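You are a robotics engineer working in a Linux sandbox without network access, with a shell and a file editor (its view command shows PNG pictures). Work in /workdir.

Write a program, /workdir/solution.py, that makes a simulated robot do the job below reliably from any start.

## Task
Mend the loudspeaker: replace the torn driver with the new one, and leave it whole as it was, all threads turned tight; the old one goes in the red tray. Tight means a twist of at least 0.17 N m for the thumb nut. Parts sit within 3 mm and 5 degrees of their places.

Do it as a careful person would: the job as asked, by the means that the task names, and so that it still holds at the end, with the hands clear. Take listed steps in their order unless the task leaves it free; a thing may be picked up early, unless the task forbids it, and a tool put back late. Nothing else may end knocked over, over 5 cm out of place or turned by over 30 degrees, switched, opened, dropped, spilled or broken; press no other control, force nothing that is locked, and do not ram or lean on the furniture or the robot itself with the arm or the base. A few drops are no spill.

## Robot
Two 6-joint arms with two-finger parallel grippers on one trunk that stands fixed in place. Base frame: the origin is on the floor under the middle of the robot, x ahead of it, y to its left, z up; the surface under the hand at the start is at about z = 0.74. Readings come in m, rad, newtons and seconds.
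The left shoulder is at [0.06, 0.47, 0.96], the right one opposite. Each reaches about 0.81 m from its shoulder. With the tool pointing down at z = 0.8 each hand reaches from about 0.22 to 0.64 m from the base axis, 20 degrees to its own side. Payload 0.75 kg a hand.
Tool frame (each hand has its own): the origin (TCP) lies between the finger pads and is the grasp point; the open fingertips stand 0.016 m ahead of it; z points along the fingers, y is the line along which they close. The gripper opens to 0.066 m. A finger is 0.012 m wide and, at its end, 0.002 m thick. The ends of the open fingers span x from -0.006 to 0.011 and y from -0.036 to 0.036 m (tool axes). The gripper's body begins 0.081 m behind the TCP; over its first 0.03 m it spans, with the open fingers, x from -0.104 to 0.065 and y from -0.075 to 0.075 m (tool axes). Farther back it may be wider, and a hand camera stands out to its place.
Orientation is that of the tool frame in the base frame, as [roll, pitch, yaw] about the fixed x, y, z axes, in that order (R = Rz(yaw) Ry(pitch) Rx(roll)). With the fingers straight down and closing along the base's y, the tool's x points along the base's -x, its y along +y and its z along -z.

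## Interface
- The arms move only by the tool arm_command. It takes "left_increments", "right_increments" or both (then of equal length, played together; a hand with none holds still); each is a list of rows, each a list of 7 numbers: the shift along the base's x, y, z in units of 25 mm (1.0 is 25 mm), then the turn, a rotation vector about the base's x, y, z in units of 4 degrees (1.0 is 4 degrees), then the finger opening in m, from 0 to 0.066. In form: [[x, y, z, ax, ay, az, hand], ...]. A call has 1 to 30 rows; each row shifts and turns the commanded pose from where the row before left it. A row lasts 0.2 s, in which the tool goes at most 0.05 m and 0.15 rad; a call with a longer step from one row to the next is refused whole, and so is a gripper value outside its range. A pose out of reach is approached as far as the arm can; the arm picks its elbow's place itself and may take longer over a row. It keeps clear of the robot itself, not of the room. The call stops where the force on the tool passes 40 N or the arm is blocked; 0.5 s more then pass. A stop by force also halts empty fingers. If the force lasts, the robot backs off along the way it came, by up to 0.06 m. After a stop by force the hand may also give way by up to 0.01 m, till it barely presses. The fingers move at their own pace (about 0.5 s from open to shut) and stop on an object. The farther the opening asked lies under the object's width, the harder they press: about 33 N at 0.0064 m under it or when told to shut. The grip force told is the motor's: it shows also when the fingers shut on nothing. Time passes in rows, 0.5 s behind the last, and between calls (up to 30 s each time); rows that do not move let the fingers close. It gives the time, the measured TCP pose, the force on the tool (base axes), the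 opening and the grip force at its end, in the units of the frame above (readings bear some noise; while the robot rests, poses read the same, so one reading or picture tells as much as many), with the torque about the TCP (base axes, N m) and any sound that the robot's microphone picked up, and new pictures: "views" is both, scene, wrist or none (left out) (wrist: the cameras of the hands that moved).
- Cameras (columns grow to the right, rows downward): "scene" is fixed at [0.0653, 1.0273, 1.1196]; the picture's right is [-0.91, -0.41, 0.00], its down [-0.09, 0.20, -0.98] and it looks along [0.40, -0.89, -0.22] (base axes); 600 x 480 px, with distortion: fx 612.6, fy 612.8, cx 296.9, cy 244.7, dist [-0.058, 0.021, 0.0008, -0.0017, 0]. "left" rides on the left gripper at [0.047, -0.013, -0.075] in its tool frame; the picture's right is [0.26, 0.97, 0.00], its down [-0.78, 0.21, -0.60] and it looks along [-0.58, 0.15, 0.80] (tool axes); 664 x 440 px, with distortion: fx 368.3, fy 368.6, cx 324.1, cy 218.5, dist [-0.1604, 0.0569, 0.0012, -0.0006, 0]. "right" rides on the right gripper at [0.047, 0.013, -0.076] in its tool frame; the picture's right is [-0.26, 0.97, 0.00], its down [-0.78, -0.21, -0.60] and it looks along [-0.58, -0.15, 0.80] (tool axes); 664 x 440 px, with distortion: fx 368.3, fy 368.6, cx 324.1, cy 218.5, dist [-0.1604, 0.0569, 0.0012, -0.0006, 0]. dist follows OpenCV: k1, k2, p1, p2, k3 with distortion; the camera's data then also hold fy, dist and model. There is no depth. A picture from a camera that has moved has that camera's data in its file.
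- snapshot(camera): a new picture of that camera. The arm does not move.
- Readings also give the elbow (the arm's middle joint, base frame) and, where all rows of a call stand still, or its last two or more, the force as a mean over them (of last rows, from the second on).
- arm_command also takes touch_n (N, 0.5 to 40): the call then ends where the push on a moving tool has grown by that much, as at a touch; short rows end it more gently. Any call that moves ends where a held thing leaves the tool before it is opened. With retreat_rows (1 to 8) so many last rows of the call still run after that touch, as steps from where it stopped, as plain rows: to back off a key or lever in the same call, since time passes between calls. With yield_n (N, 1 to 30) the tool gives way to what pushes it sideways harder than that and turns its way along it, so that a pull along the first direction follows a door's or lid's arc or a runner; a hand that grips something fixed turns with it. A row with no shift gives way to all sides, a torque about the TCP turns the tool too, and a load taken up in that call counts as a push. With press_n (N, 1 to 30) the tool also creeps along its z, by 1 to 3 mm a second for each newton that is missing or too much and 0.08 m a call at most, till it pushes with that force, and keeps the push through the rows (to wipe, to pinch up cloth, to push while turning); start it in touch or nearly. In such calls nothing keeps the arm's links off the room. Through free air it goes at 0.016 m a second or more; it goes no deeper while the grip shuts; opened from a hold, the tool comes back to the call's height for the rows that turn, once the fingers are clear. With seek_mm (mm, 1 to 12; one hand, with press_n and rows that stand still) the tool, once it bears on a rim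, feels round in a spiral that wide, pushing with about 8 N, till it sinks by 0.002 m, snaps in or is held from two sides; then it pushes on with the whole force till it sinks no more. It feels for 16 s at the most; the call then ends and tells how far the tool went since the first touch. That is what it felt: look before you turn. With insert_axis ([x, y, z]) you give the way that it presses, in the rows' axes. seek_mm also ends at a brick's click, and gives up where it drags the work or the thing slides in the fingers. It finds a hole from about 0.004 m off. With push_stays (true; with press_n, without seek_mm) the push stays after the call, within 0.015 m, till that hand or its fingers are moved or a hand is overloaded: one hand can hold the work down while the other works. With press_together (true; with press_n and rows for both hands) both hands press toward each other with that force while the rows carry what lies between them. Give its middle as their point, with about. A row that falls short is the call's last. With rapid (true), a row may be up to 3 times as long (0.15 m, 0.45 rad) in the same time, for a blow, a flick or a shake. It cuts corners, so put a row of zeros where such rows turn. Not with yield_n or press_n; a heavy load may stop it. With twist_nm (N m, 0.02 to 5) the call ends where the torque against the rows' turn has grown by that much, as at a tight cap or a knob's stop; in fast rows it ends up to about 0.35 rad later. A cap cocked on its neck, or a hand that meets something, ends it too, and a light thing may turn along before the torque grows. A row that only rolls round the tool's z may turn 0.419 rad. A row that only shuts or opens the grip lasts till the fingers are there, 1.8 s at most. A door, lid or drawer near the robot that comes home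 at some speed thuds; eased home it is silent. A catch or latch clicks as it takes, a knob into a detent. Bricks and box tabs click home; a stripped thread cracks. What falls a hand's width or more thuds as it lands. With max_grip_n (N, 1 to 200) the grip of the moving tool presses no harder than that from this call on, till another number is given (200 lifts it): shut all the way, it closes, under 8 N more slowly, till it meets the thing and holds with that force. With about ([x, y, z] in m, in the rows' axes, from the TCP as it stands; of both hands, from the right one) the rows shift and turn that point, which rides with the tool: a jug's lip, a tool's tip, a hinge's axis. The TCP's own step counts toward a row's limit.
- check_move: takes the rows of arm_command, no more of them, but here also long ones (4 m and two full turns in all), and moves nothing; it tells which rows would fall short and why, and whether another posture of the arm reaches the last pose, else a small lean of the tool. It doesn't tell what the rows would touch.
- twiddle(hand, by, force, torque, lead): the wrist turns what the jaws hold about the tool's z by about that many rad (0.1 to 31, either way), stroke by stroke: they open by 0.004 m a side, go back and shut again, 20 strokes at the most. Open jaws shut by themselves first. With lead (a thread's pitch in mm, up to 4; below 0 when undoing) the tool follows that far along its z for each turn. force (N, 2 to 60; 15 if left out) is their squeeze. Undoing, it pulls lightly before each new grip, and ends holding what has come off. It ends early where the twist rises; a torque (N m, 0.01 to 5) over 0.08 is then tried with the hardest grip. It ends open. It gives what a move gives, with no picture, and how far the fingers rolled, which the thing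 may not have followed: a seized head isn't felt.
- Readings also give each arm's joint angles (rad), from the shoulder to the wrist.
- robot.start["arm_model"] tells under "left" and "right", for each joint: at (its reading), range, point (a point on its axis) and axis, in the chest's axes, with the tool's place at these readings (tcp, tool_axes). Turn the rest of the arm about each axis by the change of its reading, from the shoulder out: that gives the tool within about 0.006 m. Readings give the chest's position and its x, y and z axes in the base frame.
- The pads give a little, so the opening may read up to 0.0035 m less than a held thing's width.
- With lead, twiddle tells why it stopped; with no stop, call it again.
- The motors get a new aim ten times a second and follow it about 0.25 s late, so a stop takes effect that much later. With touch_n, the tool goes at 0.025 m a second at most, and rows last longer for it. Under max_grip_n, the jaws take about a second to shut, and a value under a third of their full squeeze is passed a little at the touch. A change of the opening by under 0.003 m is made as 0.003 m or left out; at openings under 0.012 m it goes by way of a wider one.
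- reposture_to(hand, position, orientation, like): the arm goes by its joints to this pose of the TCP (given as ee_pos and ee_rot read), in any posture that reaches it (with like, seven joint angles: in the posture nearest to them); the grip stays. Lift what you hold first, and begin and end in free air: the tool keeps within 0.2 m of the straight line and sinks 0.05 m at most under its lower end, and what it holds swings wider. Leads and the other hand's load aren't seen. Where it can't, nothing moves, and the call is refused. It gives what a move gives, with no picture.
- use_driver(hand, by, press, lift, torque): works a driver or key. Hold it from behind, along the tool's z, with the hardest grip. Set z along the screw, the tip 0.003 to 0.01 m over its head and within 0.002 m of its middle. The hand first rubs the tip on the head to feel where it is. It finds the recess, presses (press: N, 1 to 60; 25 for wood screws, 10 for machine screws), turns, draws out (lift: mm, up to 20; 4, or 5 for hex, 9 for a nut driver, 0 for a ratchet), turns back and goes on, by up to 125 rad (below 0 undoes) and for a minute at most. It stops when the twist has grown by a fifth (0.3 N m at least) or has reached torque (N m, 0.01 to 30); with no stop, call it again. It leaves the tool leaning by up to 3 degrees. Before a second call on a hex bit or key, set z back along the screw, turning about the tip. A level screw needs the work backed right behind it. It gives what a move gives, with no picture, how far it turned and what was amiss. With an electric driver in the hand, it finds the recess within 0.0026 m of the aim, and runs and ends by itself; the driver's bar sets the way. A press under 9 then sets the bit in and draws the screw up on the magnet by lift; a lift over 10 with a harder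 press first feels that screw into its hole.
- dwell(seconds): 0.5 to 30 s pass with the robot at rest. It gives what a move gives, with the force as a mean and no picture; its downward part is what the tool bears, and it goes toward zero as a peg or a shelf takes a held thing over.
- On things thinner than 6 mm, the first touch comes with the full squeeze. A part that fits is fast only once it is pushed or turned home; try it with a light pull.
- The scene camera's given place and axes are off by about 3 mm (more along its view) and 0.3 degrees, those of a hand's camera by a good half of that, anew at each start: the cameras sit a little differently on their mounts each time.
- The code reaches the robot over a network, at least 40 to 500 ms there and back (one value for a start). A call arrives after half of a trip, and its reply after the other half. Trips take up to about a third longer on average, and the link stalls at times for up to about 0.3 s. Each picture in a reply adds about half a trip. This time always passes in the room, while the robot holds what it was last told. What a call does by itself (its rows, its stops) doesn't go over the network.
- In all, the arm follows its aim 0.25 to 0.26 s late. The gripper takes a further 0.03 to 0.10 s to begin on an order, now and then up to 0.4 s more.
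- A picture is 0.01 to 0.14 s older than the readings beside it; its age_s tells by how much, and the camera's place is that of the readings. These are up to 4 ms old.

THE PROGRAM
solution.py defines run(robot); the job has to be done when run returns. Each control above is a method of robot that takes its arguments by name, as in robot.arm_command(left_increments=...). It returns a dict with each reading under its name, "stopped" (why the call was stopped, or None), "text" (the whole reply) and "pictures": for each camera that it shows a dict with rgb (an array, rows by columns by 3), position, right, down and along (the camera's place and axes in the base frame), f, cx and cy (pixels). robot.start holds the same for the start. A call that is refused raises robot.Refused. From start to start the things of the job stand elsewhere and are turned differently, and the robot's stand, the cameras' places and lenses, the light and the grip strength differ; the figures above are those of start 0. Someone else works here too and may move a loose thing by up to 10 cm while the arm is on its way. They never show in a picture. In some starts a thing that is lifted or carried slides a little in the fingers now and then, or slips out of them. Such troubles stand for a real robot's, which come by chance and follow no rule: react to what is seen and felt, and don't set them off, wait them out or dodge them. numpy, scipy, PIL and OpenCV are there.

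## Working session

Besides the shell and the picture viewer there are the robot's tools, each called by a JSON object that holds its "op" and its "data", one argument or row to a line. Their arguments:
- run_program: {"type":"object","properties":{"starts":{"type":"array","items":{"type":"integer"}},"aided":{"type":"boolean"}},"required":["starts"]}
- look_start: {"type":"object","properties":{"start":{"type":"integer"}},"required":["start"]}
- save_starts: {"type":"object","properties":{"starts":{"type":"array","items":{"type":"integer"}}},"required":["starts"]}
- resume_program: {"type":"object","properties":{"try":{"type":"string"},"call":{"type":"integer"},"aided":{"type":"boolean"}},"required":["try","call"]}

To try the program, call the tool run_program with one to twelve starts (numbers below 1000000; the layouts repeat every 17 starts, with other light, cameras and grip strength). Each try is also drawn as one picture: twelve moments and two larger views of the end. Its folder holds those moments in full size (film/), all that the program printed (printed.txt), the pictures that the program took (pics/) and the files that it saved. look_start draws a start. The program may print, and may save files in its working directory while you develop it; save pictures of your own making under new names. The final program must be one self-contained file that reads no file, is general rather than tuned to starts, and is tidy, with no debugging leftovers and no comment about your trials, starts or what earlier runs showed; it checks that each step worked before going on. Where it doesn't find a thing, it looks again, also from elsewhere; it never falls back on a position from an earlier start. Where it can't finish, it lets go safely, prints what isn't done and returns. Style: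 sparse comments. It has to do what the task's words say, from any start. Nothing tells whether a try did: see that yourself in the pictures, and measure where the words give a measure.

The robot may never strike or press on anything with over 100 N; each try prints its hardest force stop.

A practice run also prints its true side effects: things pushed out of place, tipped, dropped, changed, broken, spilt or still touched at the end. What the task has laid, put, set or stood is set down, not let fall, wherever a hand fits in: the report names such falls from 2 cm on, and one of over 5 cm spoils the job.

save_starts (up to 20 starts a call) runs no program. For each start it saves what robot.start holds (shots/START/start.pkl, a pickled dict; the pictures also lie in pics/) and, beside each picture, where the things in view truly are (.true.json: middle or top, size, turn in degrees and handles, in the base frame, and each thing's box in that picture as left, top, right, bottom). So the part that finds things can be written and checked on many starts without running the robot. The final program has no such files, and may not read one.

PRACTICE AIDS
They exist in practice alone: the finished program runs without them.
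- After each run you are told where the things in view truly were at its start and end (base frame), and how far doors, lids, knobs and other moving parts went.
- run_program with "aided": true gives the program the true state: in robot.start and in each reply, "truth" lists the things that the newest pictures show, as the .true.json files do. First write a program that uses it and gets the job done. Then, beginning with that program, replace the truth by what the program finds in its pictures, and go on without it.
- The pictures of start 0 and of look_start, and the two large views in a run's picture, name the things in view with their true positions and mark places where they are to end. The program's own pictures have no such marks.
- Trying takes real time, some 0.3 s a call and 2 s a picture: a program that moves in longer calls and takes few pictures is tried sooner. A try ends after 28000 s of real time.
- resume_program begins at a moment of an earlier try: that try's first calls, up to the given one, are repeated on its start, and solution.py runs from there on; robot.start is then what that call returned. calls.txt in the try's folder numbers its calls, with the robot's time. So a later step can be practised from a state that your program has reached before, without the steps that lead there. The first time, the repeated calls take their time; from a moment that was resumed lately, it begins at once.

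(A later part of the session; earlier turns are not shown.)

```bash
cd /workdir; cat src/e_bench.py harness.py; cat sm.sh lg.sh ed.py build.py
```

```text
# ---------------------------------------------------------------- what is where

TABLE_HEIGHT = 0.74
FIXED = spread(1e-3, 1e-3, 1e-3, 1e-3)
SEATED = spread(0.2, 0.7, 0.6, 0.2)
THREADED = spread(0.3, 0.1, 0.15, 0.6)
RESTING = spread(0.4, 2, 1.5, 0.4)
ON_TABLE = spread(0.8, 3, 4.5, 2.5)
SLID = spread(6, 6, 5, 6)
GRIPPED = np.diag(np.r_[np.array([1.2, 5, 1.5]) * DEG, np.array([1.5, 0.5, 1.5]) * MM] ** 2)


class Part:
    """A loose part. Its pose is given in the frame of what carries it: "studs", "baffle", "table" or an arm."""

    def __init__(self, name, shape, seat=(0, 0, 0), hold=0, width=0, foot=0, holes=(0,), headings=None):
        self.name, self.shape = name, shape
        self.seat, self.hold, self.width = pose(np.array(seat) * MM), Z * hold * MM, width * MM
        self.foot, self.holes = foot * MM, np.outer(holes, Y) * MM
        self.round, self.headings = headings is None, np.array(headings or [0]) * DEG
        self.on, self.where = "studs", self.seat
        self.share = self.sought = 0.0

    @property
    def seen(self):
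        return self.share > 0.4 and self.sought > 15


class Bench:
    """Keeps track of the cabinet and the parts through the hands' cameras."""

    def __init__(self, robot):
        self.robot = robot
        self.calibration = Calibration()
        self.arms = [Arm(robot, side, self.calibration) for side in ("left", "right")]
        self.cabinet_shape = cabinet_shape()
        studs = {"left": STUD_Y, "right": -STUD_Y}
        nut, sleeve, driver = nut_shape(), sleeve_shape(), driver_shape()
        self.nuts = [Part(k + " nut", nut, (0, y, 31), 8, 25) for k, y in studs.items()]
        self.sleeves = [Part(k + " sleeve", sleeve, (0, y, 4), 12, 15) for k, y in studs.items()]
        ears = STUD_Y, -STUD_Y
        self.guard = Part("guard", guard_shape(), (0, 0, 26), 13, 31, 0, ears, [0])
        self.torn, self.new = (Part(k + " driver", driver, (0, 0, 0), 3, 20, DRIVER_FOOT, ears, headings)
                               for k, headings in (("torn", [0, 20, 30, 40, 50]), ("new", [10, 20, 30, 40])))
        self.tray = Part("red tray", tray_shape(), headings=[0])
        self.new.on = self.tray.on = "lost"
        self.parts = self.nuts + self.sleeves + [self.guard, self.torn, self.new, self.tray]
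        self.cabinet_seen = False

    @property
    def cabinet(self):
        return self.calibration.cabinet()

    @property
    def table_height(self):
        return self.cabinet[2, 3] - CABINET_HEIGHT * MM

    def place_of(self, part):
        if isinstance(part.on, Arm):
            return part.on.tool() @ part.where
        return part.where if part.on in ("table", "lost") else self.cabinet @ part.where

    def jostled(self):
        self.calibration.loosen_cabinet(1.5 * MM, 1 * DEG)

    def look(self, arm, picture=None):
        """Takes a picture and corrects the calibration and the poses of all that it shows."""
        picture = picture or arm.picture()
        calibration = self.calibration
        expected = calibration.expect(lambda state: inv(arm.camera(state)) @ calibration.cabinet(state))
        fit = Fit()
        fit.add("camera", arm.camera(), FIXED)
        fit.add("cabinet", *expected[:2], self.cabinet_shape, on="camera")
        for part in self.parts:
            place, yaw = part.where[:3, 3], yaw_of(part.where)
            if part.on is arm:
                moved = adjoint(inv(part.where) @ pose(PAD))
                fit.add(part.name, inv(arm.mount()) @ part.where, moved @ GRIPPED @ moved.T, part.shape, on="camera")
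            elif part.on == "studs":
                fit.add(part.name, level([*part.seat[:2, 3], place[2]], yaw), THREADED if part in self.nuts else SEATED,
                        part.shape, on="cabinet")
            elif part.on == "baffle":
                fit.add(part.name, level([*place[:2], part.foot], yaw), RESTING, part.shape, on="cabinet")
            elif part.on == "table" and np.linalg.norm(place - arm.camera()[:3, 3]) < 0.33:
                fit.add(part.name, level(place, yaw), ON_TABLE, part.shape)
        fit.view(picture, "camera", fit.shapes)
        fit.solve()
        self.cabinet_seen = fit.support["cabinet"][0] > 25 and fit.share("cabinet") > 0.35
        if self.cabinet_seen:
            calibration.learn(expected, fit.between("camera", "cabinet"), fit.doubt("camera", "cabinet"))
        for part in self.parts:
            part.share = part.sought = 0.0
            if part.name in fit.poses:
                part.share, part.sought = fit.share(part.name), fit.support[part.name][1]
                if part.seen and part.on in ("studs", "baffle"):
                    part.where = fit.between("cabinet", part.name)
                elif part.seen:
                    part.where = (arm.mount() if part.on is arm else arm.camera()) @ fit.between("camera", part.name)
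        picture.camera = arm.camera()
        return picture

    def scene(self):
        return Picture(self.robot.snapshot(camera="scene")["pictures"]["scene"])

    def things(self, but=None):
        """The shapes and poses of all that is known, but one part."""
        return [(self.cabinet_shape, self.cabinet)] + [(part.shape, self.place_of(part)) for part in self.parts
                                                       if part is not but and part.on != "lost"]

    def seek(self, picture, part, where, doubt):
        """Looks for a part about a pose. Gives how sure that is, from 0 to 1, and the pose that fits."""
        fit = Fit()
        fit.add("camera", picture.camera, FIXED)
        for number, (shape, place) in enumerate(self.things(but=part)):
            fit.add(number, place, FIXED, shape)
        fit.add(part.name, where, doubt, part.shape)
        fit.view(picture, "camera", [part.name])
        fit.solve()
        found, sought = fit.support[part.name]
        return found / (sought + 10), fit.poses[part.name]

    def put(self, part, on, where):
        """Notes what carries a part, and its pose in the base frame."""
        part.on, part.where = on, np.eye(4)
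        part.where = inv(self.place_of(part)) @ where

    def find_cabinet(self, picture):
        """Finds the cabinet, with what stands on it, in a picture of the scene."""
        middle = level((0.47, 0, TABLE_HEIGHT + CABINET_HEIGHT * MM))
        found = []
        for rough in sweep(picture, self.cabinet_shape, middle, 0.25, np.arange(-40, 50, 10) * DEG, [], 3):
            for yaw in yaw_of(rough), wrap(yaw_of(rough) + np.pi / 2, np.pi):
                fit = Fit()
                fit.add("camera", picture.camera, FIXED)
                fit.add("cabinet", level(rough[:3, 3], yaw), spread(0.2, 4, 10, 2), self.cabinet_shape)
                for part in self.parts:
                    if part.on in ("studs", "baffle"):
                        fit.add(part.name, part.where, SEATED, part.shape, on="cabinet")
                fit.view(picture, "camera", fit.shapes)
                found.append((fit.solve(2), fit.share("cabinet"), fit.poses["cabinet"]))
        _, share, where = max(found, key=lambda f: f[0])
        if share < 0.3:
            raise Trouble("the loudspeaker is not to be seen")
        self.calibration.set_cabinet(level(np.r_[where[:2, 3], middle[2, 3]], yaw_of(where)), 6 * MM, 2 * MM, 1.5 * DEG)

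    def find_tray(self, pictures):
        """Finds the tray by its colour, then by its edges in the first picture. Tells whether it is in a new place."""
        yaws, scores = match_rectangle(redness(pictures, self.table_height + 0.02), TRAY_SIZE)
        best = np.unravel_index(scores.argmax(), scores.shape)
        if scores[best] < 0.5:
            return False
        if self.tray.on == "table":
            near = np.linalg.norm(MAP - self.tray.where[:3, 3] * [1, 1, 0], axis=2) < 0.015
            if scores[:, near].max(initial=0) > scores[best] - 0.12:
                return False
        starts = [level(MAP[best[1:]] + Z * self.table_height, yaws[best[0]] + more) for more in (0, np.pi / 2)]
        sure, where = max((self.seek(pictures[0], self.tray, start, spread(0.3, 5, 12, 2)) for start in starts),
                          key=lambda f: f[0])
        self.put(self.tray, "table", where if sure > 0.35 else starts[0])
        return True

    def spot(self, picture, part, near, reach):
        """Looks for an upright part on the studs, the baffle and the table. Tells whether it was found."""
        things, cabinet = self.things(but=part), self.cabinet
        planes = [("table", level([*near[:2], self.table_height + part.foot]), reach)]
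        planes += [("baffle", cabinet, 0.085)] * part.round
        found = [(*self.seek(picture, part, cabinet @ part.seat, spread(1, 2, 1.5, 3)), "studs")]
        for on, middle, reach in planes:
            for where in sweep(picture, part.shape, middle, reach, [0] if part.round else [0, 1, 2], things, 3):
                if (np.abs(apply(inv(cabinet), where[:3, 3])[:2]).max() < 0.085) == (on == "baffle"):
                    for turned in sweep(picture, part.shape, where, 0, [0] if part.round else np.arange(36) * 5 * DEG, things, 1):
                        found.append((*self.seek(picture, part, turned, spread(0.5, 4, 4, 2)), on))
        taken = [where[:3, 3] for shape, where in things if shape is part.shape]
        for sure, where, on in sorted(found, key=lambda f: -f[0]):
            if sure > 0.45 and all(np.linalg.norm(where[:3, 3] - place) > 0.6 * part.shape.size for place in taken):
                self.put(part, on, where)
                return True
        return False
import sys, pickle, time, os, traceback
sys.path.insert(0,'/workdir')
import lib
from viz import *
LOG=open('log.txt','w')
def say(*a): print(*a,file=LOG,flush=True)
def both(*a): say('PRINT',*a); print(*a)
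lib.print=both
class Rec:
    """records the replies; pictures go to PNG"""
    def __init__(s,robot): s.r=robot; s.start=robot.start; s.Refused=robot.Refused; s.n=0; s.wall={}; s.t0=time.time(); s.f=open('rec.pkl','wb'); s.dump('start',{},robot.start); s.truth=robot.start.get('truth',[]); s.known={}
    def dump(s,name,k,r):
        r=dict(r); r['pictures']={c:dict(p,rgb=cv2.imencode('.png',p['rgb'])[1]) for c,p in r.get('pictures',{}).items()}
        pickle.dump((name,k,r),s.f); s.f.flush()
    def __getattr__(s,name):
        def call(**k):
            t0=time.time(); r=getattr(s.r,name)(**k); s.wall[name]=s.wall.get(name,0)+time.time()-t0; s.n+=1; s.dump(name,k,r); s.last=r
            if r.get('truth'): s.truth=r['truth']
            h=k.get('hand') or next((x[:-11] for x in k if x.endswith('_increments')),None)
            if h and name!='check_move':
                opt={a:b for a,b in k.items() if not a.endswith('increments') and a not in('views','hand','position','orientation','like')}
                rows=np.array(k.get(h+'_increments',[[0]*7])); d=rows.sum(0)
                extra=[l for l in r['text'].split('\n') if not l.startswith(('time_s','left_','right_','chest','left joints','right joints','truth'))]
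                say(f"  #{s.n} t{r['time_s']:.0f} {name[:4]} {h[0]} n{len(rows)} d{(d[:3]*25).round(1)} r{np.linalg.norm(d[3:6])*4:.0f} {opt or ''} -> {(np.array(r[h+'_ee_pos'])*1000).round(1)} F{np.round(r.get(h+'_mean force',r[h+'_ft_force']),1)} T{r[h+'_ft_torque']} w{r[h+'_gripper_width']*1000:.1f} g{r[h+'_grasp_force']:.0f}",*extra)
            return r
        return call
    def show(s,*names):
        for t in s.truth:
            if 'centre' in t and any(n in t['name'] for n in names): say('     TRUTH',t['name'],t['centre'],t['yaw'],t['tilt'])
def hook(rec):
    os.makedirs('ov',exist_ok=True); old=lib.Bench.look; solve=lib.Fit.solve; last=[None]
    def keep(self,*a): last[0]=self; return solve(self,*a)
    lib.Fit.solve=keep
    def look(self,arm,*a,**k):
        c0=inv(arm.camera())@self.cabinet; t=time.time()
        p=old(self,arm,*a,**k); f=last[0]
        cv2.imwrite(f'ov/{rec.n:04d}.jpg',overlay(f,scale=1.5))
        say(f'  look #{rec.n} {arm.side[0]} {time.time()-t:.1f}s cab {f.share("cabinet"):.2f}/{f.support["cabinet"][1]:.0f} jump',f6(inv(c0)@inv(arm.camera())@self.cabinet),' '.join(f'{p.name[0]}{p.name.split()[-1][0]}:{p.share:.2f}/{p.sought:.0f}' for p in self.parts if p.sought>0),*[f'\n      held {p.name} '+f6(p.where@pose(axes=DOWN))+' in cab '+f6(inv(self.cabinet)@self.place_of(p)) for p in self.parts if p.on is arm])
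        return p
    lib.Bench.look=look
    oldk=lib.Bench.seek
    def seek(self,picture,part,where,doubt):
        r=oldk(self,picture,part,where,doubt); say(f'    seek #{rec.n}',part.name,'%.2f'%r[0],f6(r[1]),'moved',f6(inv(where)@r[1])); return r
    lib.Bench.seek=seek
    oldg=lib.Job.choose_grasp
    def choose(self,arm,part,*a):
        t=time.time(); c,g,y=oldg(self,arm,part,*a)
        if g is not None:
            s=level(self.place_of(part)[:3,3],y)
            say(f'--- grasp {part.name} {arm.side} cost {c:.0f} lean {tilt_of(g@pose(axes=DOWN))/DEG:.0f} rel {heading_of(g)/DEG:.0f} heading {heading_of(s@g)/DEG:.0f} gap',round(self.clearance(part,s@g,part.width+.012)/MM,1),'slack %.0f'%(arm.chain.slack(s@g)/MM),f'{time.time()-t:.1f}s')
        return c,g,y
    lib.Job.choose_grasp=choose
    olds=lib.Arm.sink
    def sink(self,target,point=PAD,*a,**k):
        say('    sink from',(self.miss(target,point)[0]/MM).round(1)); r=olds(self,target,point,*a,**k); say('    sink',r,(self.miss(target,point)[0]/MM).round(1)); return r
    lib.Arm.sink=sink
    oldm=lib.Arm.move
    def move(self,target,*a,**k):
        q0=self.q; oldm(self,target,*a,**k); s,r=self.miss(target); A=turn(Z*self.chain.azimuth(target[:3,3]))
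        say('      miss',(s@A/MM).round(1),(r@A/DEG).round(1),'dq',((self.q-q0)*1000).round(),'lag',((self.chain.solve(self.aim,self.q)-self.q)*1000).round(),'slack %.0f'%(self.chain.slack(self.read)/MM))
    lib.Arm.move=move
    oldc=lib.Arm.correct
    def correct(self,target,point,limits):
        q0=self.q; a0=self.chain.solve(self.aim,q0); e0=self.errors(target,point,[1]*6)[0]; oldc(self,target,point,limits); e=self.errors(target,point,[1]*6)[0]; a=self.chain.solve(self.aim,q0)
        say('      corr',e0.round(1),'>',e.round(1),'cmd',((a-a0)*1000).round(),'got',((self.q-q0)*1000).round(),'lag',((a-self.q)*1000).round())
    lib.Arm.correct=correct
    oldr=lib.Job.recover
    def recover(self,part):
        try: oldr(self,part)
        finally: say('RECOVER',part.name,part.on if isinstance(part.on,str) else 'held',f6(self.place_of(part))); rec.show('cab',part.name.split()[-1])
    lib.Job.recover=recover
def checkpoint(rec,b,name):
    for o in [b]+b.arms: o.robot=None
    pickle.dump((rec.n,b),open(f'ck_{name}.pkl','wb'))
    for o in [b]+b.arms: o.robot=rec
    say(f'=== CHECKPOINT {name} at call {rec.n}, wall {time.time()-rec.t0:.0f}',{k:round(v) for k,v in rec.wall.items()})
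def resume(robot,path):
    rec=Rec(robot); hook(rec); rec.n,b=pickle.load(open('/workdir/runs/'+path,'rb'))
    for o in [b]+b.arms: o.robot=rec
    for a in b.arms:
        if a.side+'_ee_pos' in robot.start: assert np.abs(a.read[:3,3]-robot.start[a.side+'_ee_pos']).max()<.004,('wrong call; want',rec.n)
    import types; new=Job(types.SimpleNamespace(start=pickle.load(open('/workdir/shots/0/start.pkl','rb')))); b.cabinet_shape=new.cabinet_shape
    for p,q in zip(b.parts,new.parts):
        for k,v in vars(q).items():
            if k not in vars(p) or k in('shape','hold','width','foot','holes','headings'): setattr(p,k,v)
    for k,v in vars(new).items():
        if k not in vars(b): setattr(b,k,v)
    return rec,b
def begin(robot):
    rec=Rec(robot); hook(rec); b=Job(rec); b.survey(); rec.show('cab','new','tray')
    for p in b.new,b.tray: say('  found',p.name,p.on,f6(p.where))
    return rec,b
def go(rec,b,first=0,last=99):
    for i,(step,part) in list(enumerate(b.steps()))[first:last+1]:
        say('=====',i,step.__name__,part.name)
        try: b.insist(step,part)
        except Trouble as t: both('TROUBLE in',i,step.__name__,part.name,t); rec.show('nut','cab','sleeve','guard','driver'); return
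        except Exception: both('CRASH',traceback.format_exc()); return
        rec.show('cab',part.name.split()[-1],*['tray']*(part is b.torn)); checkpoint(rec,b,str(i))
    for a in b.arms: b.rest(a)
    both('DONE')
grep "====\|CHECK\|TROUBLE\|grasp\|stopped\|TRUTH\|^the \|found\|out of reach" $(sh /workdir/last.sh $1)log.txt | grep -v "^===== " | sed "s/ T\[.*\] w/ w/; s/{'repost.*//; s/{'arm_c.*//" | cut -c1-190
# usage: lg.sh [n-th last]   compact log
cat $(sh /workdir/last.sh $1)log.txt | sed 's/ T\[.*\] w/ w/; s/ dq \[.*//; s/arm_ //' | cut -c1-210
def sub(f,a,b,n=1):
    s=open(f).read(); assert a in s,(f,a); open(f,'w').write(s.replace(a,b,n))
def between(f,a,b,new):
    s=open(f).read(); i=s.index(a); j=s.index(b,i) if b else len(s); open(f,'w').write(s[:i]+new+s[j:])
A,B,C,D,E,J=['src/'+n for n in('a_geom.py','b_shapes.py','c_vision.py','d_arm.py','e_bench.py','f_job.py')]
import glob
def build():
    return ''.join(open(f).read() for f in sorted(glob.glob('/workdir/src/*.py')))
if __name__=='__main__':
    open('/workdir/lib.py','w').write(build())
```

```bash
cd /workdir; cat src/b_shapes.py; cat src/c_vision.py
```

```text
# ---------------------------------------------------------------- the parts' shapes (given in mm)

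def scatter(count):
    return (np.arange(count) * 0.6180339887 + 0.31) % 1


class Shape:
    """Upright boxes and cylinders that hide things, and the edges that show in a picture."""

    STEP = 0.4

    def __init__(self, size):
        self.size = size * MM
        self.solids, self.walls, self.curves = [], [], []

    def curve(self, points, tangents, weight):
        self.curves.append(np.c_[points * MM, tangents, scatter(len(points)), np.full(len(points), weight)])

    def line(self, a, b, weight=1.0):
        a, b = np.array(a, float), np.array(b, float)
        length = np.linalg.norm(b - a)
        at = np.arange(0.5, length - 0.5, self.STEP)[:, None]
        self.curve(a + at * (b - a) / length, np.tile((b - a) / length, (len(at), 1)), weight)

    def circle(self, x, y, z, radius, weight=1.0):
        a = np.linspace(0, 2 * np.pi, int(2 * np.pi * radius / self.STEP), endpoint=False)
        c, s = np.cos(a), np.sin(a)
        self.curve(np.c_[x + radius * c, y + radius * s, z + 0 * a], np.c_[-s, c, 0 * a], weight)

    def rectangle(self, x0, x1, y0, y1, z, weight=1.0):
        corners = [(x0, y0, z), (x1, y0, z), (x1, y1, z), (x0, y1, z)]
        for i in range(4):
            self.line(corners[i - 1], corners[i], weight)

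    def box(self, x0, x1, y0, y1, z0, z1, hole=None, weight=1.0):
        self.solids.append((np.array([x0, x1, y0, y1]) * MM, z0 * MM, z1 * MM, hole and np.array(hole) * MM))
        if weight:
            self.rectangle(x0, x1, y0, y1, z0, weight)
            self.rectangle(x0, x1, y0, y1, z1, weight)
            for x, y in (x0, y0), (x1, y0), (x1, y1), (x0, y1):
                self.line((x, y, z0), (x, y, z1), weight)
            if hole:
                self.circle(*hole[:2], z0, hole[2], weight)
                self.circle(*hole[:2], z1, hole[2], weight)

    def tube(self, x, y, inner, outer, z0, z1, weight=1.0, ends=(True, True)):
        hole = np.array([x, y, inner]) * MM if inner else None
        self.solids.append((np.array([x, y, outer]) * MM, z0 * MM, z1 * MM, hole))
        if weight:
            self.walls.append((x * MM, y * MM, outer * MM, np.arange(z0 + 0.5, z1 - 0.5, self.STEP) * MM, weight))
            for z, shown in zip((z0, z1), ends):
                for radius in inner, outer:
                    if radius and shown:
                        self.circle(x, y, z, radius, weight)

    def merge(self):
        """Drops the edges that lie where two solids join."""
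        edges = np.vstack(self.curves)
        x, y, z = edges[:, :3].T
        gap = 0.05 * MM
        for base, z0, z1, hole in self.solids:
            inside = (z > z0 - gap) & (z < z1 + gap)
            if len(base) == 3:
                inside &= np.hypot(x - base[0], y - base[1]) < base[2] - gap
            else:
                inside &= (x > base[0] + gap) & (x < base[1] - gap) & (y > base[2] + gap) & (y < base[3] - gap)
            if hole is not None:
                inside &= np.hypot(x - hole[0], y - hole[1]) > hole[2] + gap
            edges[inside, 7] = 0
        self.curves = [edges[edges[:, 7] > 0]]

    def edges(self, eye):
        """Rows of point, tangent, rank and weight, with the outlines of the cylinders as seen from eye."""
        if len(self.curves) > 1:
            self.curves = [np.vstack(self.curves)]
        rows = list(self.curves)
        for x, y, radius, heights, weight in self.walls:
            away = np.hypot(eye[0] - x, eye[1] - y)
            if away > 1.2 * radius:
                for side in -1, 1:
                    a = np.arctan2(eye[1] - y, eye[0] - x) + side * np.arccos(radius / away)
                    row = np.tile([x + radius * np.cos(a), y + radius * np.sin(a), 0, 0, 0, 1, 0, weight],
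                                  (len(heights), 1))
                    row[:, 2], row[:, 6] = heights, scatter(len(heights))
                    rows.append(row)
        return np.vstack(rows)

    def hides(self, eye, points):
        ray = points - eye
        ray[np.abs(ray) < 1e-9] = 1e-9
        length = np.linalg.norm(ray, axis=1)
        flat = ray[:, 0] ** 2 + ray[:, 1] ** 2

        def slab(axis, low, high):
            a, b = (low - eye[axis]) / ray[:, axis], (high - eye[axis]) / ray[:, axis]
            return np.minimum(a, b), np.maximum(a, b)

        def disc(x, y, radius):
            middle = ((x - eye[0]) * ray[:, 0] + (y - eye[1]) * ray[:, 1]) / flat
            half = np.sqrt(np.maximum(middle ** 2 - ((x - eye[0]) ** 2 + (y - eye[1]) ** 2 - radius ** 2) / flat, 0))
            return middle - half, middle + half

        def both(a, b):
            return np.maximum(a[0], b[0]), np.minimum(a[1], b[1])

        hidden = np.zeros(len(points), bool)
        for base, z0, z1, hole in self.solids:
            span = disc(*base) if len(base) == 3 else both(slab(0, *base[:2]), slab(1, *base[2:]))
            span = both(both(span, slab(2, z0, z1)), (0, 1))
            through = span[1] - span[0]
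            if hole is not None:
                free = both(span, disc(*hole))
                through -= np.maximum(free[1] - free[0], 0)
            hidden |= through * length > 0.1 * MM
        return hidden

    def gap(self, points):
        """About how far the nearest of the points is from the solids."""
        x, y, z = points[np.linalg.norm(points[:, :2], axis=1) < self.size + 0.02].T
        least = 0.02
        for base, z0, z1, hole in self.solids:
            if len(base) == 3:
                away = np.hypot(x - base[0], y - base[1]) - base[2]
            else:
                away = np.max([base[0] - x, x - base[1], base[2] - y, y - base[3]], axis=0)
            if hole is not None:
                away = np.maximum(away, hole[2] - np.hypot(x - hole[0], y - hole[1]))
            least = np.max([away, z0 - z, z - z1], axis=0).min(initial=least)
        return least


STUD_Y, STUD_TOP = 67, 43.5
CABINET_HEIGHT = 110
DRIVER_FOOT = 48


def cabinet_shape():
    """Origin in the middle of the baffle, the studs along y, the label toward -x."""
    s = Shape(130)
    s.box(-85, 85, -85, 85, -CABINET_HEIGHT, 0, hole=(0, 0, 47), weight=0)
    s.rectangle(-85, 85, -85, 85, 0)
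    s.rectangle(-85, 85, -85, 85, -8.5, 0.3)
    s.rectangle(-85, 85, -85, 85, -CABINET_HEIGHT, 0.3)
    s.rectangle(-78.8, -67.5, -25.5, 25.5, 0.4)
    for a in -1, 1:
        s.tube(0, a * STUD_Y, 0, 3, 0, 42.5, ends=(True, False))
        s.circle(0, a * STUD_Y, 43.8, 2)
        for b in -1, 1:
            s.circle(77 * a, 77 * b, 0.3, 1.8)
            s.line((85 * a, 85 * b, 0), (85 * a, 85 * b, -CABINET_HEIGHT), 0.5)
    return s


def driver_shape():
    """Origin in the middle of the flange's underside, the ears along y."""
    s = Shape(80)
    s.tube(0, 0, 38, 56, 0.5, 4)
    s.box(-11, 11, 50, 77.3, 0.5, 4, hole=(0, STUD_Y, 4))
    s.box(-11, 11, -77.3, -50, 0.5, 4, hole=(0, -STUD_Y, 4))
    s.merge()
    s.circle(0, 0, 4.2, 45)
    s.tube(0, 0, 0, 10.1, -16, 12, ends=(False, True))
    s.tube(0, 0, 0, 6, 12, 17, weight=0)
    s.circle(0, 0, 20.5, 3)
    return s


def guard_shape():
    """Origin in the middle of the ring's underside, the ears along y."""
    s = Shape(80)
    s.tube(0, 0, 50, 56, 0.5, 5)
    s.box(-11, 11, 53, 77.3, 0.5, 5, hole=(0, STUD_Y, 4))
    s.box(-11, 11, -77.3, -53, 0.5, 5, hole=(0, -STUD_Y, 4))
    s.merge()
    for x, half in (-28, 41), (0, 50), (28, 41):
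        s.box(x - 1.5, x + 1.5, -half, half, 1, 4.5)
    s.box(-6, 6, -15, 15, 4, 17.6, weight=0)
    s.rectangle(-6, 6, -15, 15, 17.6)
    return s


def sleeve_shape():
    s = Shape(25)
    s.tube(0, 0, 3.5, 7.55, 0, 22)
    return s


def nut_shape():
    s = Shape(20)
    s.tube(0, 0, 3.3, 12.4, 13.5, 14, ends=(False, True))
    s.tube(0, 0, 3.3, 12.8, 4.7, 13.5, ends=(True, False))
    s.tube(0, 0, 3.3, 7, 0, 4.7, weight=0)
    return s


TRAY_SIZE, TRAY_FLOOR = np.array([200, 170]) * MM, 5 * MM


def tray_shape():
    s = Shape(130)
    for x0, x1, y0, y1 in (-100, 100, -85, -78), (-100, 100, 78, 85), (-100, -93, -85, 85), (93, 100, -85, 85):
        s.box(x0, x1, y0, y1, 0, 28, weight=0)
    s.rectangle(-100, 100, -85, 85, 28)
    s.rectangle(-100, 100, -85, 85, 0)
    s.rectangle(-93, 93, -78, 78, 28, 0.3)
    s.rectangle(-93, 93, -78, 78, 5, 0.5)
    return s


FINGERTIP = 16 * MM
FINGER_HULLS = [
    [(8.3, 0, 16), (8.3, 1.7, 16), (-1, 0, 16), (20.7, 29.5, -46), (20.7, 0, -46), (-30, 7.8, -62), (0, 30, -62)],
    [(26.5, 3.5, -46), (26.5, 23, -46), (27.5, 3.5, -54), (27.5, 23, -54), (15, 3.5, -64), (15, 23, -64)],
]


def fingers_shape(opening):
    """The fingers' outlines, in the tool's frame."""
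    s = Shape(60)
    half = opening / MM / 2
    for side in -1, 1:
        s.line((8.5, side * (half + 2.1), 15), (15.9, side * (half + 18.7), -22))
        s.line((7.8, side * half, 16), (-0.5, side * half, 16), 3.0)
        s.line((-1.7, side * (half + 0.2), 14), (-19.5, side * (half + 5), -34))
    return s


def finger_corners(opening):
    return [(np.array(hull) * MM + Y * opening / 2) * [1, side, 1] for hull in FINGER_HULLS for side in (1, -1)]


def finger_points(opening):
    """For each convex piece of the fingers, points that fill it."""
    return [np.unique(np.linspace(corners[:, None], corners[None], 14).reshape(-1, 3).round(5), axis=0)
            for corners in finger_corners(opening)]


def hand_points(opening):
    body = np.mgrid[-104:66:6.5, -75:76:6, -111:-80:30].reshape(3, -1).T
    camera = np.mgrid[30:66:5, -35:36:5, -68:-67].reshape(3, -1).T
    return np.vstack(finger_points(opening) + [body * MM, camera * MM])


# ---------------------------------------------------------------- pictures and fitting shapes to them

CELL = 5 * MM
MAP = np.mgrid[0.15:0.9:CELL, -0.85:0.85:CELL, 0:1].transpose(1, 2, 3, 0)[:, :, 0]


class Picture:
    """A camera's picture, with its lens and the edges in it."""

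    def __init__(self, data):
        self.rgb = np.ascontiguousarray(data["rgb"])
        self.height, self.width = self.rgb.shape[:2]
        self.focal = np.array([data["f"], data.get("fy", data["f"])])
        self.centre = np.array([data["cx"], data["cy"]])
        self.dist = np.array(data.get("dist", np.zeros(5)), float)
        axes = Rotation.from_matrix(np.c_[data["right"], data["down"], data["along"]]).as_matrix()
        self.told = pose(data["position"], axes)
        self.soft = cv2.GaussianBlur(self.rgb.astype(np.float32), (0, 0), 0.6) + 25
        self.covered = np.zeros((self.height, self.width), np.uint8)
        self.maps, self.mount, self.fingers, self.camera = {}, None, [], self.told

    def project(self, points):
        x, y = (points[:, :2] / np.maximum(points[:, 2:], 1e-3)).T.clip(-1.6, 1.6)
        k1, k2, p1, p2, k3 = self.dist
        r2 = x * x + y * y
        radial = 1 + r2 * (k1 + r2 * (k2 + r2 * k3))
        bent = np.c_[x * radial + 2 * p1 * x * y + p2 * (r2 + 2 * x * x),
                     y * radial + p1 * (r2 + 2 * y * y) + 2 * p2 * x * y]
        return bent * self.focal + self.centre

    def slopes(self, points):
        """How the pixels move with the points: an array of n by 2 by 3."""
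        pixels = self.project(points)
        return np.stack([self.project(points + 1e-5 * axis) - pixels for axis in np.eye(3)], 2) / 1e-5

    def rays(self, pixels):
        pixels = np.array(pixels, float).reshape(-1, 2)
        points = np.c_[(pixels - self.centre) / self.focal, np.ones(len(pixels))]
        for _ in range(12):
            points[:, :2] += (pixels - self.project(points)) / self.focal
        return points

    def cover(self, mount, opening):
        """Marks where the fingers stand in the picture."""
        self.mount = mount
        for points in finger_points(opening):
            seen = apply(inv(mount), points)
            seen = seen[np.abs(seen[:, :2]).max(1) < 1.55 * seen[:, 2]]
            if len(seen) > 2:
                cv2.fillConvexPoly(self.covered, cv2.convexHull(self.project(seen).astype(np.int32)), 1)
        self.covered = cv2.dilate(self.covered, np.ones((7, 7), np.uint8))
        self.fingers = [ConvexHull(apply(inv(mount), piece)).equations for piece in finger_corners(opening + 2 * MM)]

    def shows(self, points, margin=4):
        u, v = self.project(points).T
        inside = (u > margin) & (u < self.width - 1 - margin) & (v > margin) & (v < self.height - 1 - margin)
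        inside &= points[:, 2] > 0.03
        clear = self.covered[(v * inside).astype(int), (u * inside).astype(int)] == 0
        if self.fingers:
            between = inside & ~clear & (apply(self.mount, points)[:, 2] < FINGERTIP)
            for planes in self.fingers:
                rate = points[between] @ planes[:, :3].T + 1e-12
                at = -planes[:, 3] / rate
                between[between] = np.where(rate < 0, at, 0).max(1) > np.where(rate > 0, at, 1).min(1)
            clear |= between
        return inside & clear

    def sample(self, image, pixels):
        grid = pixels.astype(np.float32).reshape(len(pixels), -1, 2)
        found = cv2.remap(image, grid[..., 0], grid[..., 1], cv2.INTER_LINEAR, borderMode=cv2.BORDER_REPLICATE)
        return found.reshape(pixels.shape[:-1] + image.shape[2:])

    def unrolled(self, image, height):
        """An image of this picture's size as a map of the level plane at that height, and where that is seen."""
        points = apply(inv(self.camera), MAP.reshape(-1, 3) + Z * height)
        return (self.sample(image, self.project(points).reshape(*MAP.shape[:2], 2)),
                self.shows(points).reshape(MAP.shape[:2]))

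    def edge_map(self, blur):
        """For eight directions, how near each pixel is to an edge across that direction."""
        if blur not in self.maps:
            smooth = cv2.GaussianBlur(np.log(self.soft), (0, 0), 1.0)
            gx, gy = (cv2.Sobel(smooth, cv2.CV_32F, i, 1 - i, scale=1 / 8) for i in (1, 0))
            xx, yy, xy = (gx * gx).mean(2), (gy * gy).mean(2), (gx * gy).mean(2)
            angle = np.arctan2(2 * xy, xx - yy) / 2
            size = np.sqrt(np.hypot(xx - yy, 2 * xy))
            size = np.maximum(size - 1.5 * np.median(size), 0)
            size = size / (size + 0.04) * (self.covered == 0)
            layers = []
            for k in range(8):
                layer = (size * np.exp(-(wrap(angle - k * np.pi / 8, np.pi) / 0.3) ** 2)).astype(np.float32)
                layer = cv2.dilate(layer, np.ones((2 * int(blur / 2) + 1,) * 2, np.uint8))
                layers.append(cv2.GaussianBlur(layer, (0, 0), blur / 2))
            self.maps[blur] = np.array(layers)
        return self.maps[blur]

    def crossings(self, pixels, normals, reach):
        """Offsets along the normals at which edges cross, and their strengths from 0 to 1."""
        at = np.arange(-reach - 1.0, reach + 1.01, 0.5)
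        across = normals[:, ::-1] * [1, -1]
        line = pixels[:, None] + at[None, :, None] * normals[:, None]
        profile = sum(self.sample(self.soft, line + k * across[:, None]) for k in (-1.2, 0, 1.2)) / 3
        slope = np.sqrt(((profile[:, 2:] - profile[:, :-2]) ** 2).mean(2))
        before, here, after = slope[:, :-2], slope[:, 1:-1], slope[:, 2:]
        peak = (here > before) & (here >= after)
        offsets = at[2:-2] + 0.25 * (before - after) / np.minimum(before - 2 * here + after, -1e-9) * peak
        clear = np.maximum(here / profile[:, 2:-2].mean(2) - 0.012, 0) * peak
        return offsets, clear / (clear + 0.04)


class Outline:
    """The visible edge points of a shape in a picture, and the picture's edges near them."""

    def __init__(self, picture, shape, in_camera, others, spacing=3.0):
        self.picture = picture
        eye = inv(in_camera)[:3, 3]
        rows = shape.edges(eye)
        points = apply(in_camera, rows[:, :3])
        pixels = picture.project(points)
        ahead = picture.project(points + rows[:, 3:6] @ in_camera[:3, :3].T * shape.STEP * MM)
        keep = rows[:, 6] * spacing < np.linalg.norm(ahead - pixels, axis=1)
        keep[keep] = picture.shows(points[keep])
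        for other, where in [(shape, in_camera)] + others:
            local = inv(where)
            keep[keep] = ~other.hides(local[:3, 3], apply(local, points[keep]))
        self.points, self.weights, self.pixels = rows[keep, :3], rows[keep, 7], pixels[keep]
        self.normals = unit(ahead - pixels)[keep, ::-1] * [1, -1]
        self.layers = np.round(np.arctan2(*self.normals.T[::-1]) * 8 / np.pi).astype(int) % 8
        self.offsets = self.strengths = None

    def slopes(self, in_camera):
        """How the pixels move with a nudge of the shape in its own frame."""
        moves = self.picture.slopes(apply(in_camera, self.points)) @ in_camera[:3, :3]
        return np.concatenate([np.cross(self.points[:, None], moves), moves], 2)

    def search(self, reach):
        self.offsets, self.strengths = self.picture.crossings(self.pixels, self.normals, reach)

    def misses(self, in_camera, width):
        """For each point the way to its best edge, and how well that edge agrees, from 0 to 1."""
        moved = ((self.picture.project(apply(in_camera, self.points)) - self.pixels) * self.normals).sum(1)
        miss = self.offsets - moved[:, None]
        agree = self.strengths * np.exp(-0.5 * (miss / width) ** 2)
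        best = np.arange(len(miss)), agree.argmax(1)
        return miss[best], agree[best]


def sweep(picture, shape, middle, reach, yaws, things, count):
    """Slides a shape about the level plane through a pose; gives the poses at which its edges fit best."""
    back = inv(picture.camera)
    others = [(other, back @ where) for other, where in things]
    step = 3.5 * np.linalg.norm(apply(back, middle[:3, 3])) / picture.focal[0]
    offsets = np.mgrid[-6:7, -6:7, 0:1].reshape(3, -1).T * step
    cells = int(round(reach / (13 * step)))
    layers = picture.edge_map(4)
    layers = layers - 0.7 * layers.mean(0)
    found = []
    for cell in np.mgrid[-cells:cells + 1, -cells:cells + 1, 0:1].reshape(3, -1).T * 13 * step:
        place = apply(back, middle[:3, 3] + cell)
        if place[2] < 0.05 or np.abs(place[:2]).max() > 1.1 * place[2] + shape.size:
            continue
        for yaw in yaws:
            where = pose(middle[:3, 3] + cell, turn(Z * yaw) @ middle[:3, :3])
            outline = Outline(picture, shape, back @ where, others, 6.0)
            if len(outline.points) > 7:
                points = apply(back @ where, outline.points) + (offsets @ back[:3, :3].T)[:, None]
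                u, v = (picture.project(points.reshape(-1, 3)) + 0.5).astype(int).T.reshape(2, len(offsets), -1)
                inside = (u >= 0) & (u < picture.width) & (v >= 0) & (v < picture.height)
                scores = (layers[outline.layers, v * inside, u * inside] * inside) @ outline.weights
                scores /= outline.weights.sum() + 0.3 * shape.size / step + 4
                found.append((scores.max(), shifted(where, offsets[scores.argmax()])))
    best = []
    for _, where in sorted(found, key=lambda f: -f[0]):
        if len(best) < count and all(np.linalg.norm((where - b)[:3, 3]) > 0.3 * shape.size for b in best):
            best.append(where)
    return best


def redness(pictures, height):
    """A map with 1 where the pictures show red, -1 where they show something else, 0 where it is dark or unseen."""
    total = np.zeros(MAP.shape[:2])
    for picture in pictures:
        colours, shown = picture.unrolled(np.log(picture.soft), height)
        total += shown * np.where(colours @ [1, -2, 1] > 0.3, 1, -1 * (colours.max(2) > np.log(120)))
    return total.clip(-1, 1).astype(np.float32)


def match_rectangle(signs, size):
    """For each yaw and cell of a map of signs, how well a rectangle of that size fits there."""
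    yaws = np.arange(0, 180, 6) * DEG
    grid = np.mgrid[-34:35, -34:35, 0:1].transpose(1, 2, 3, 0)[:, :, 0] * CELL
    scores = []
    for yaw in yaws:
        beyond = (np.abs(grid @ turn(Z * yaw))[..., :2] - np.array(size) / 2).max(2)
        stencil = np.where(beyond < 0, 1.0, -1.0 * (beyond < 0.025)) / (beyond < 0).sum()
        scores.append(cv2.filter2D(signs, -1, stencil, borderType=cv2.BORDER_CONSTANT))
    return yaws, np.array(scores)


def free_room(pictures, height, row):
    """A map of the distance to anything but bare table. Most of the cells that row marks are table."""
    bare = np.zeros(MAP.shape[:2], np.uint8)
    for picture in pictures:
        smooth = cv2.GaussianBlur(np.log(picture.soft), (0, 0), 1.8)
        slope = np.hypot(*(cv2.Sobel(smooth, cv2.CV_32F, i, 1 - i, scale=1 / 8) for i in (1, 0))).max(2)
        values, shown = picture.unrolled(np.dstack([smooth, cv2.dilate(slope, np.ones((3, 3), np.uint8))]), height)
        plain = shown & (values[..., 3] < 0.035)
        if (plain & row).sum() > 50:
            off = values[..., :3] - np.median(values[plain & row, :3], axis=0)
            bare |= plain & (np.abs(off.mean(2)) < 0.22) & (np.ptp(off, axis=2) < 0.14)
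    return cv2.distanceTransform(cv2.medianBlur(bare, 3), cv2.DIST_L2, 5) * CELL


class Fit:
    """Poses of cameras and things, fitted together to the edges in pictures and to what was known before."""

    EDGE_SIGMA = 1.5

    def __init__(self):
        self.poses, self.shapes, self.links, self.views = {}, {}, [], []
        self.covariance = None
        self.support = {}

    def add(self, name, where, covariance=None, shape=None, on=None):
        self.poses[name] = where if on is None else self.poses[on] @ where
        if shape is not None:
            self.shapes[name] = shape
        if covariance is not None:
            self.link(on, name, where, covariance)

    def link(self, on, name, where, covariance):
        self.links.append((on, name, inv(where), np.linalg.inv(covariance)))

    def view(self, picture, camera, names):
        self.views.append((picture, camera, list(names)))

    def between(self, a, b):
        return inv(self.poses[a]) @ self.poses[b]

    def columns(self, name):
        at = 6 * list(self.poses).index(name)
        return slice(at, at + 6)

    def relative_slopes(self, a, b):
        slopes = np.zeros((6, 6 * len(self.poses)))
        slopes[:, self.columns(b)] = np.eye(6)
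        if a is not None:
            slopes[:, self.columns(a)] = -adjoint(self.between(b, a))
        return slopes

    def doubt(self, a, b):
        slopes = self.relative_slopes(a, b)
        return slopes @ self.covariance @ slopes.T

    def outlines(self, spacing=3.0):
        found = []
        for picture, camera, names in self.views:
            placed = {name: (shape, self.between(camera, name)) for name, shape in self.shapes.items()}
            for name in names:
                outline = Outline(picture, *placed[name], [v for k, v in placed.items() if k != name], spacing)
                if len(outline.points) > 2:
                    found.append((camera, name, outline))
        return found

    def priors(self):
        size = 6 * len(self.poses)
        matrix, vector, cost = np.eye(size) * 1e-3, np.zeros(size), 0.0
        for on, name, back, information in self.links:
            miss = six_of(back @ (self.poses[name] if on is None else self.between(on, name)))
            slopes = self.relative_slopes(on, name)
            matrix += slopes.T @ information @ slopes
            vector -= slopes.T @ information @ miss
            cost += miss @ information @ miss
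        return matrix, vector, cost

    def step(self, change):
        self.poses = {name: p @ nudge(change[self.columns(name)]) for name, p in self.poses.items()}

    def refine(self, widths=(3.0, 1.5, 1.0)):
        """Returns the total agreement of the edges, less the strain on the links."""
        outlines = []
        for width in widths:
            outlines = self.outlines()
            for _, _, outline in outlines:
                outline.search(np.ceil(2.5 * width + 1))
            for _ in range(4):
                matrix, vector, _ = self.priors()
                for camera, name, outline in outlines:
                    in_camera = self.between(camera, name)
                    miss, agree = outline.misses(in_camera, width)
                    weights = agree * outline.weights / (self.EDGE_SIGMA * max(width, 1)) ** 2
                    own = np.einsum("ni,nij->nj", outline.normals, outline.slopes(in_camera))
                    slopes = self.relative_slopes(camera, name)
                    matrix += slopes.T @ (own.T * weights) @ own @ slopes
                    vector += slopes.T @ (own.T @ (weights * miss))
                self.covariance = np.linalg.inv(matrix)
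                self.step(self.covariance @ vector)
        self.support = {name: np.zeros(2) for name in self.shapes}
        for camera, name, outline in outlines:
            agree = outline.misses(self.between(camera, name), widths[-1])[1]
            self.support[name] += [agree @ outline.weights, outline.weights.sum()]
        return sum(s[0] for s in self.support.values()) - self.priors()[2]

    def share(self, name):
        found, sought = self.support[name]
        return found / max(sought, 1e-9)

    def guesses(self, count, rng):
        """Tries many poses that the links allow against blurred edge maps; returns the most promising."""
        matrix, vector, _ = self.priors()
        root = np.linalg.cholesky(np.linalg.inv(matrix))
        self.step(np.linalg.solve(matrix, vector))
        outlines = self.outlines(spacing=8.0)
        if not outlines:
            return [np.zeros(len(root))]
        moves = [o.slopes(self.between(c, n)) @ self.relative_slopes(c, n) @ root for c, n, o in outlines]
        stacked = np.concatenate(moves).reshape(-1, len(root))
        power, ways = np.linalg.eigh(stacked.T @ stacked / len(stacked) * 2)
        ways, reach = ways[:, power > 0.3], np.sqrt(power[power > 0.3])
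        if not len(reach) or reach.max() < 2.5:
            return [np.zeros(len(root))]
        moves = [(m @ ways).astype(np.float32) for m in moves]

        def scores(tries, blur):
            total = -0.25 * (tries ** 2).sum(1)
            for (_, _, outline), move in zip(outlines, moves):
                picture = outline.picture
                at = (outline.pixels[:, :, None] + 0.5).astype(np.float32) + move @ tries.T.astype(np.float32)
                u = at[:, 0].clip(0, picture.width - 1).astype(int)
                v = at[:, 1].clip(0, picture.height - 1).astype(int)
                total += outline.weights @ picture.edge_map(blur)[outline.layers[:, None], v, u]
            return total

        def distinct(tries, values, most, apart):
            chosen = []
            for t in tries[np.argsort(-values)[:400]]:
                if len(chosen) < most and all(np.linalg.norm((t - c) * reach) > apart for c in chosen):
                    chosen.append(t)
            return np.array(chosen)

        tries = np.vstack([np.zeros(len(reach)), rng.normal(size=(2500, len(reach))) * 1.2])
        seeds = distinct(tries, scores(tries, 8), 10, 7)
        for blur, stride in (8, 4), (8, 2.5), (4, 2), (4, 1.3), (2, 1), (2, 0.6):
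            tries = seeds[:, None] + rng.normal(size=(len(seeds), 90, len(reach))) * np.minimum(stride / reach, 0.6)
            tries[:, 0] = seeds
            values = scores(tries.reshape(-1, len(reach)), blur).reshape(len(seeds), -1)
            seeds = tries[np.arange(len(seeds)), values.argmax(1)]
        return [root @ ways @ t for t in distinct(seeds, values.max(1), count, 2.5)]

    def solve(self, count=3):
        results = []
        changes = self.guesses(count, np.random.default_rng(0))
        start = self.poses
        for change in changes:
            self.poses = start
            self.step(change)
            results.append((self.refine(), self.poses, self.covariance, self.support))
        score, self.poses, self.covariance, self.support = max(results, key=lambda r: r[0])
        return score
```

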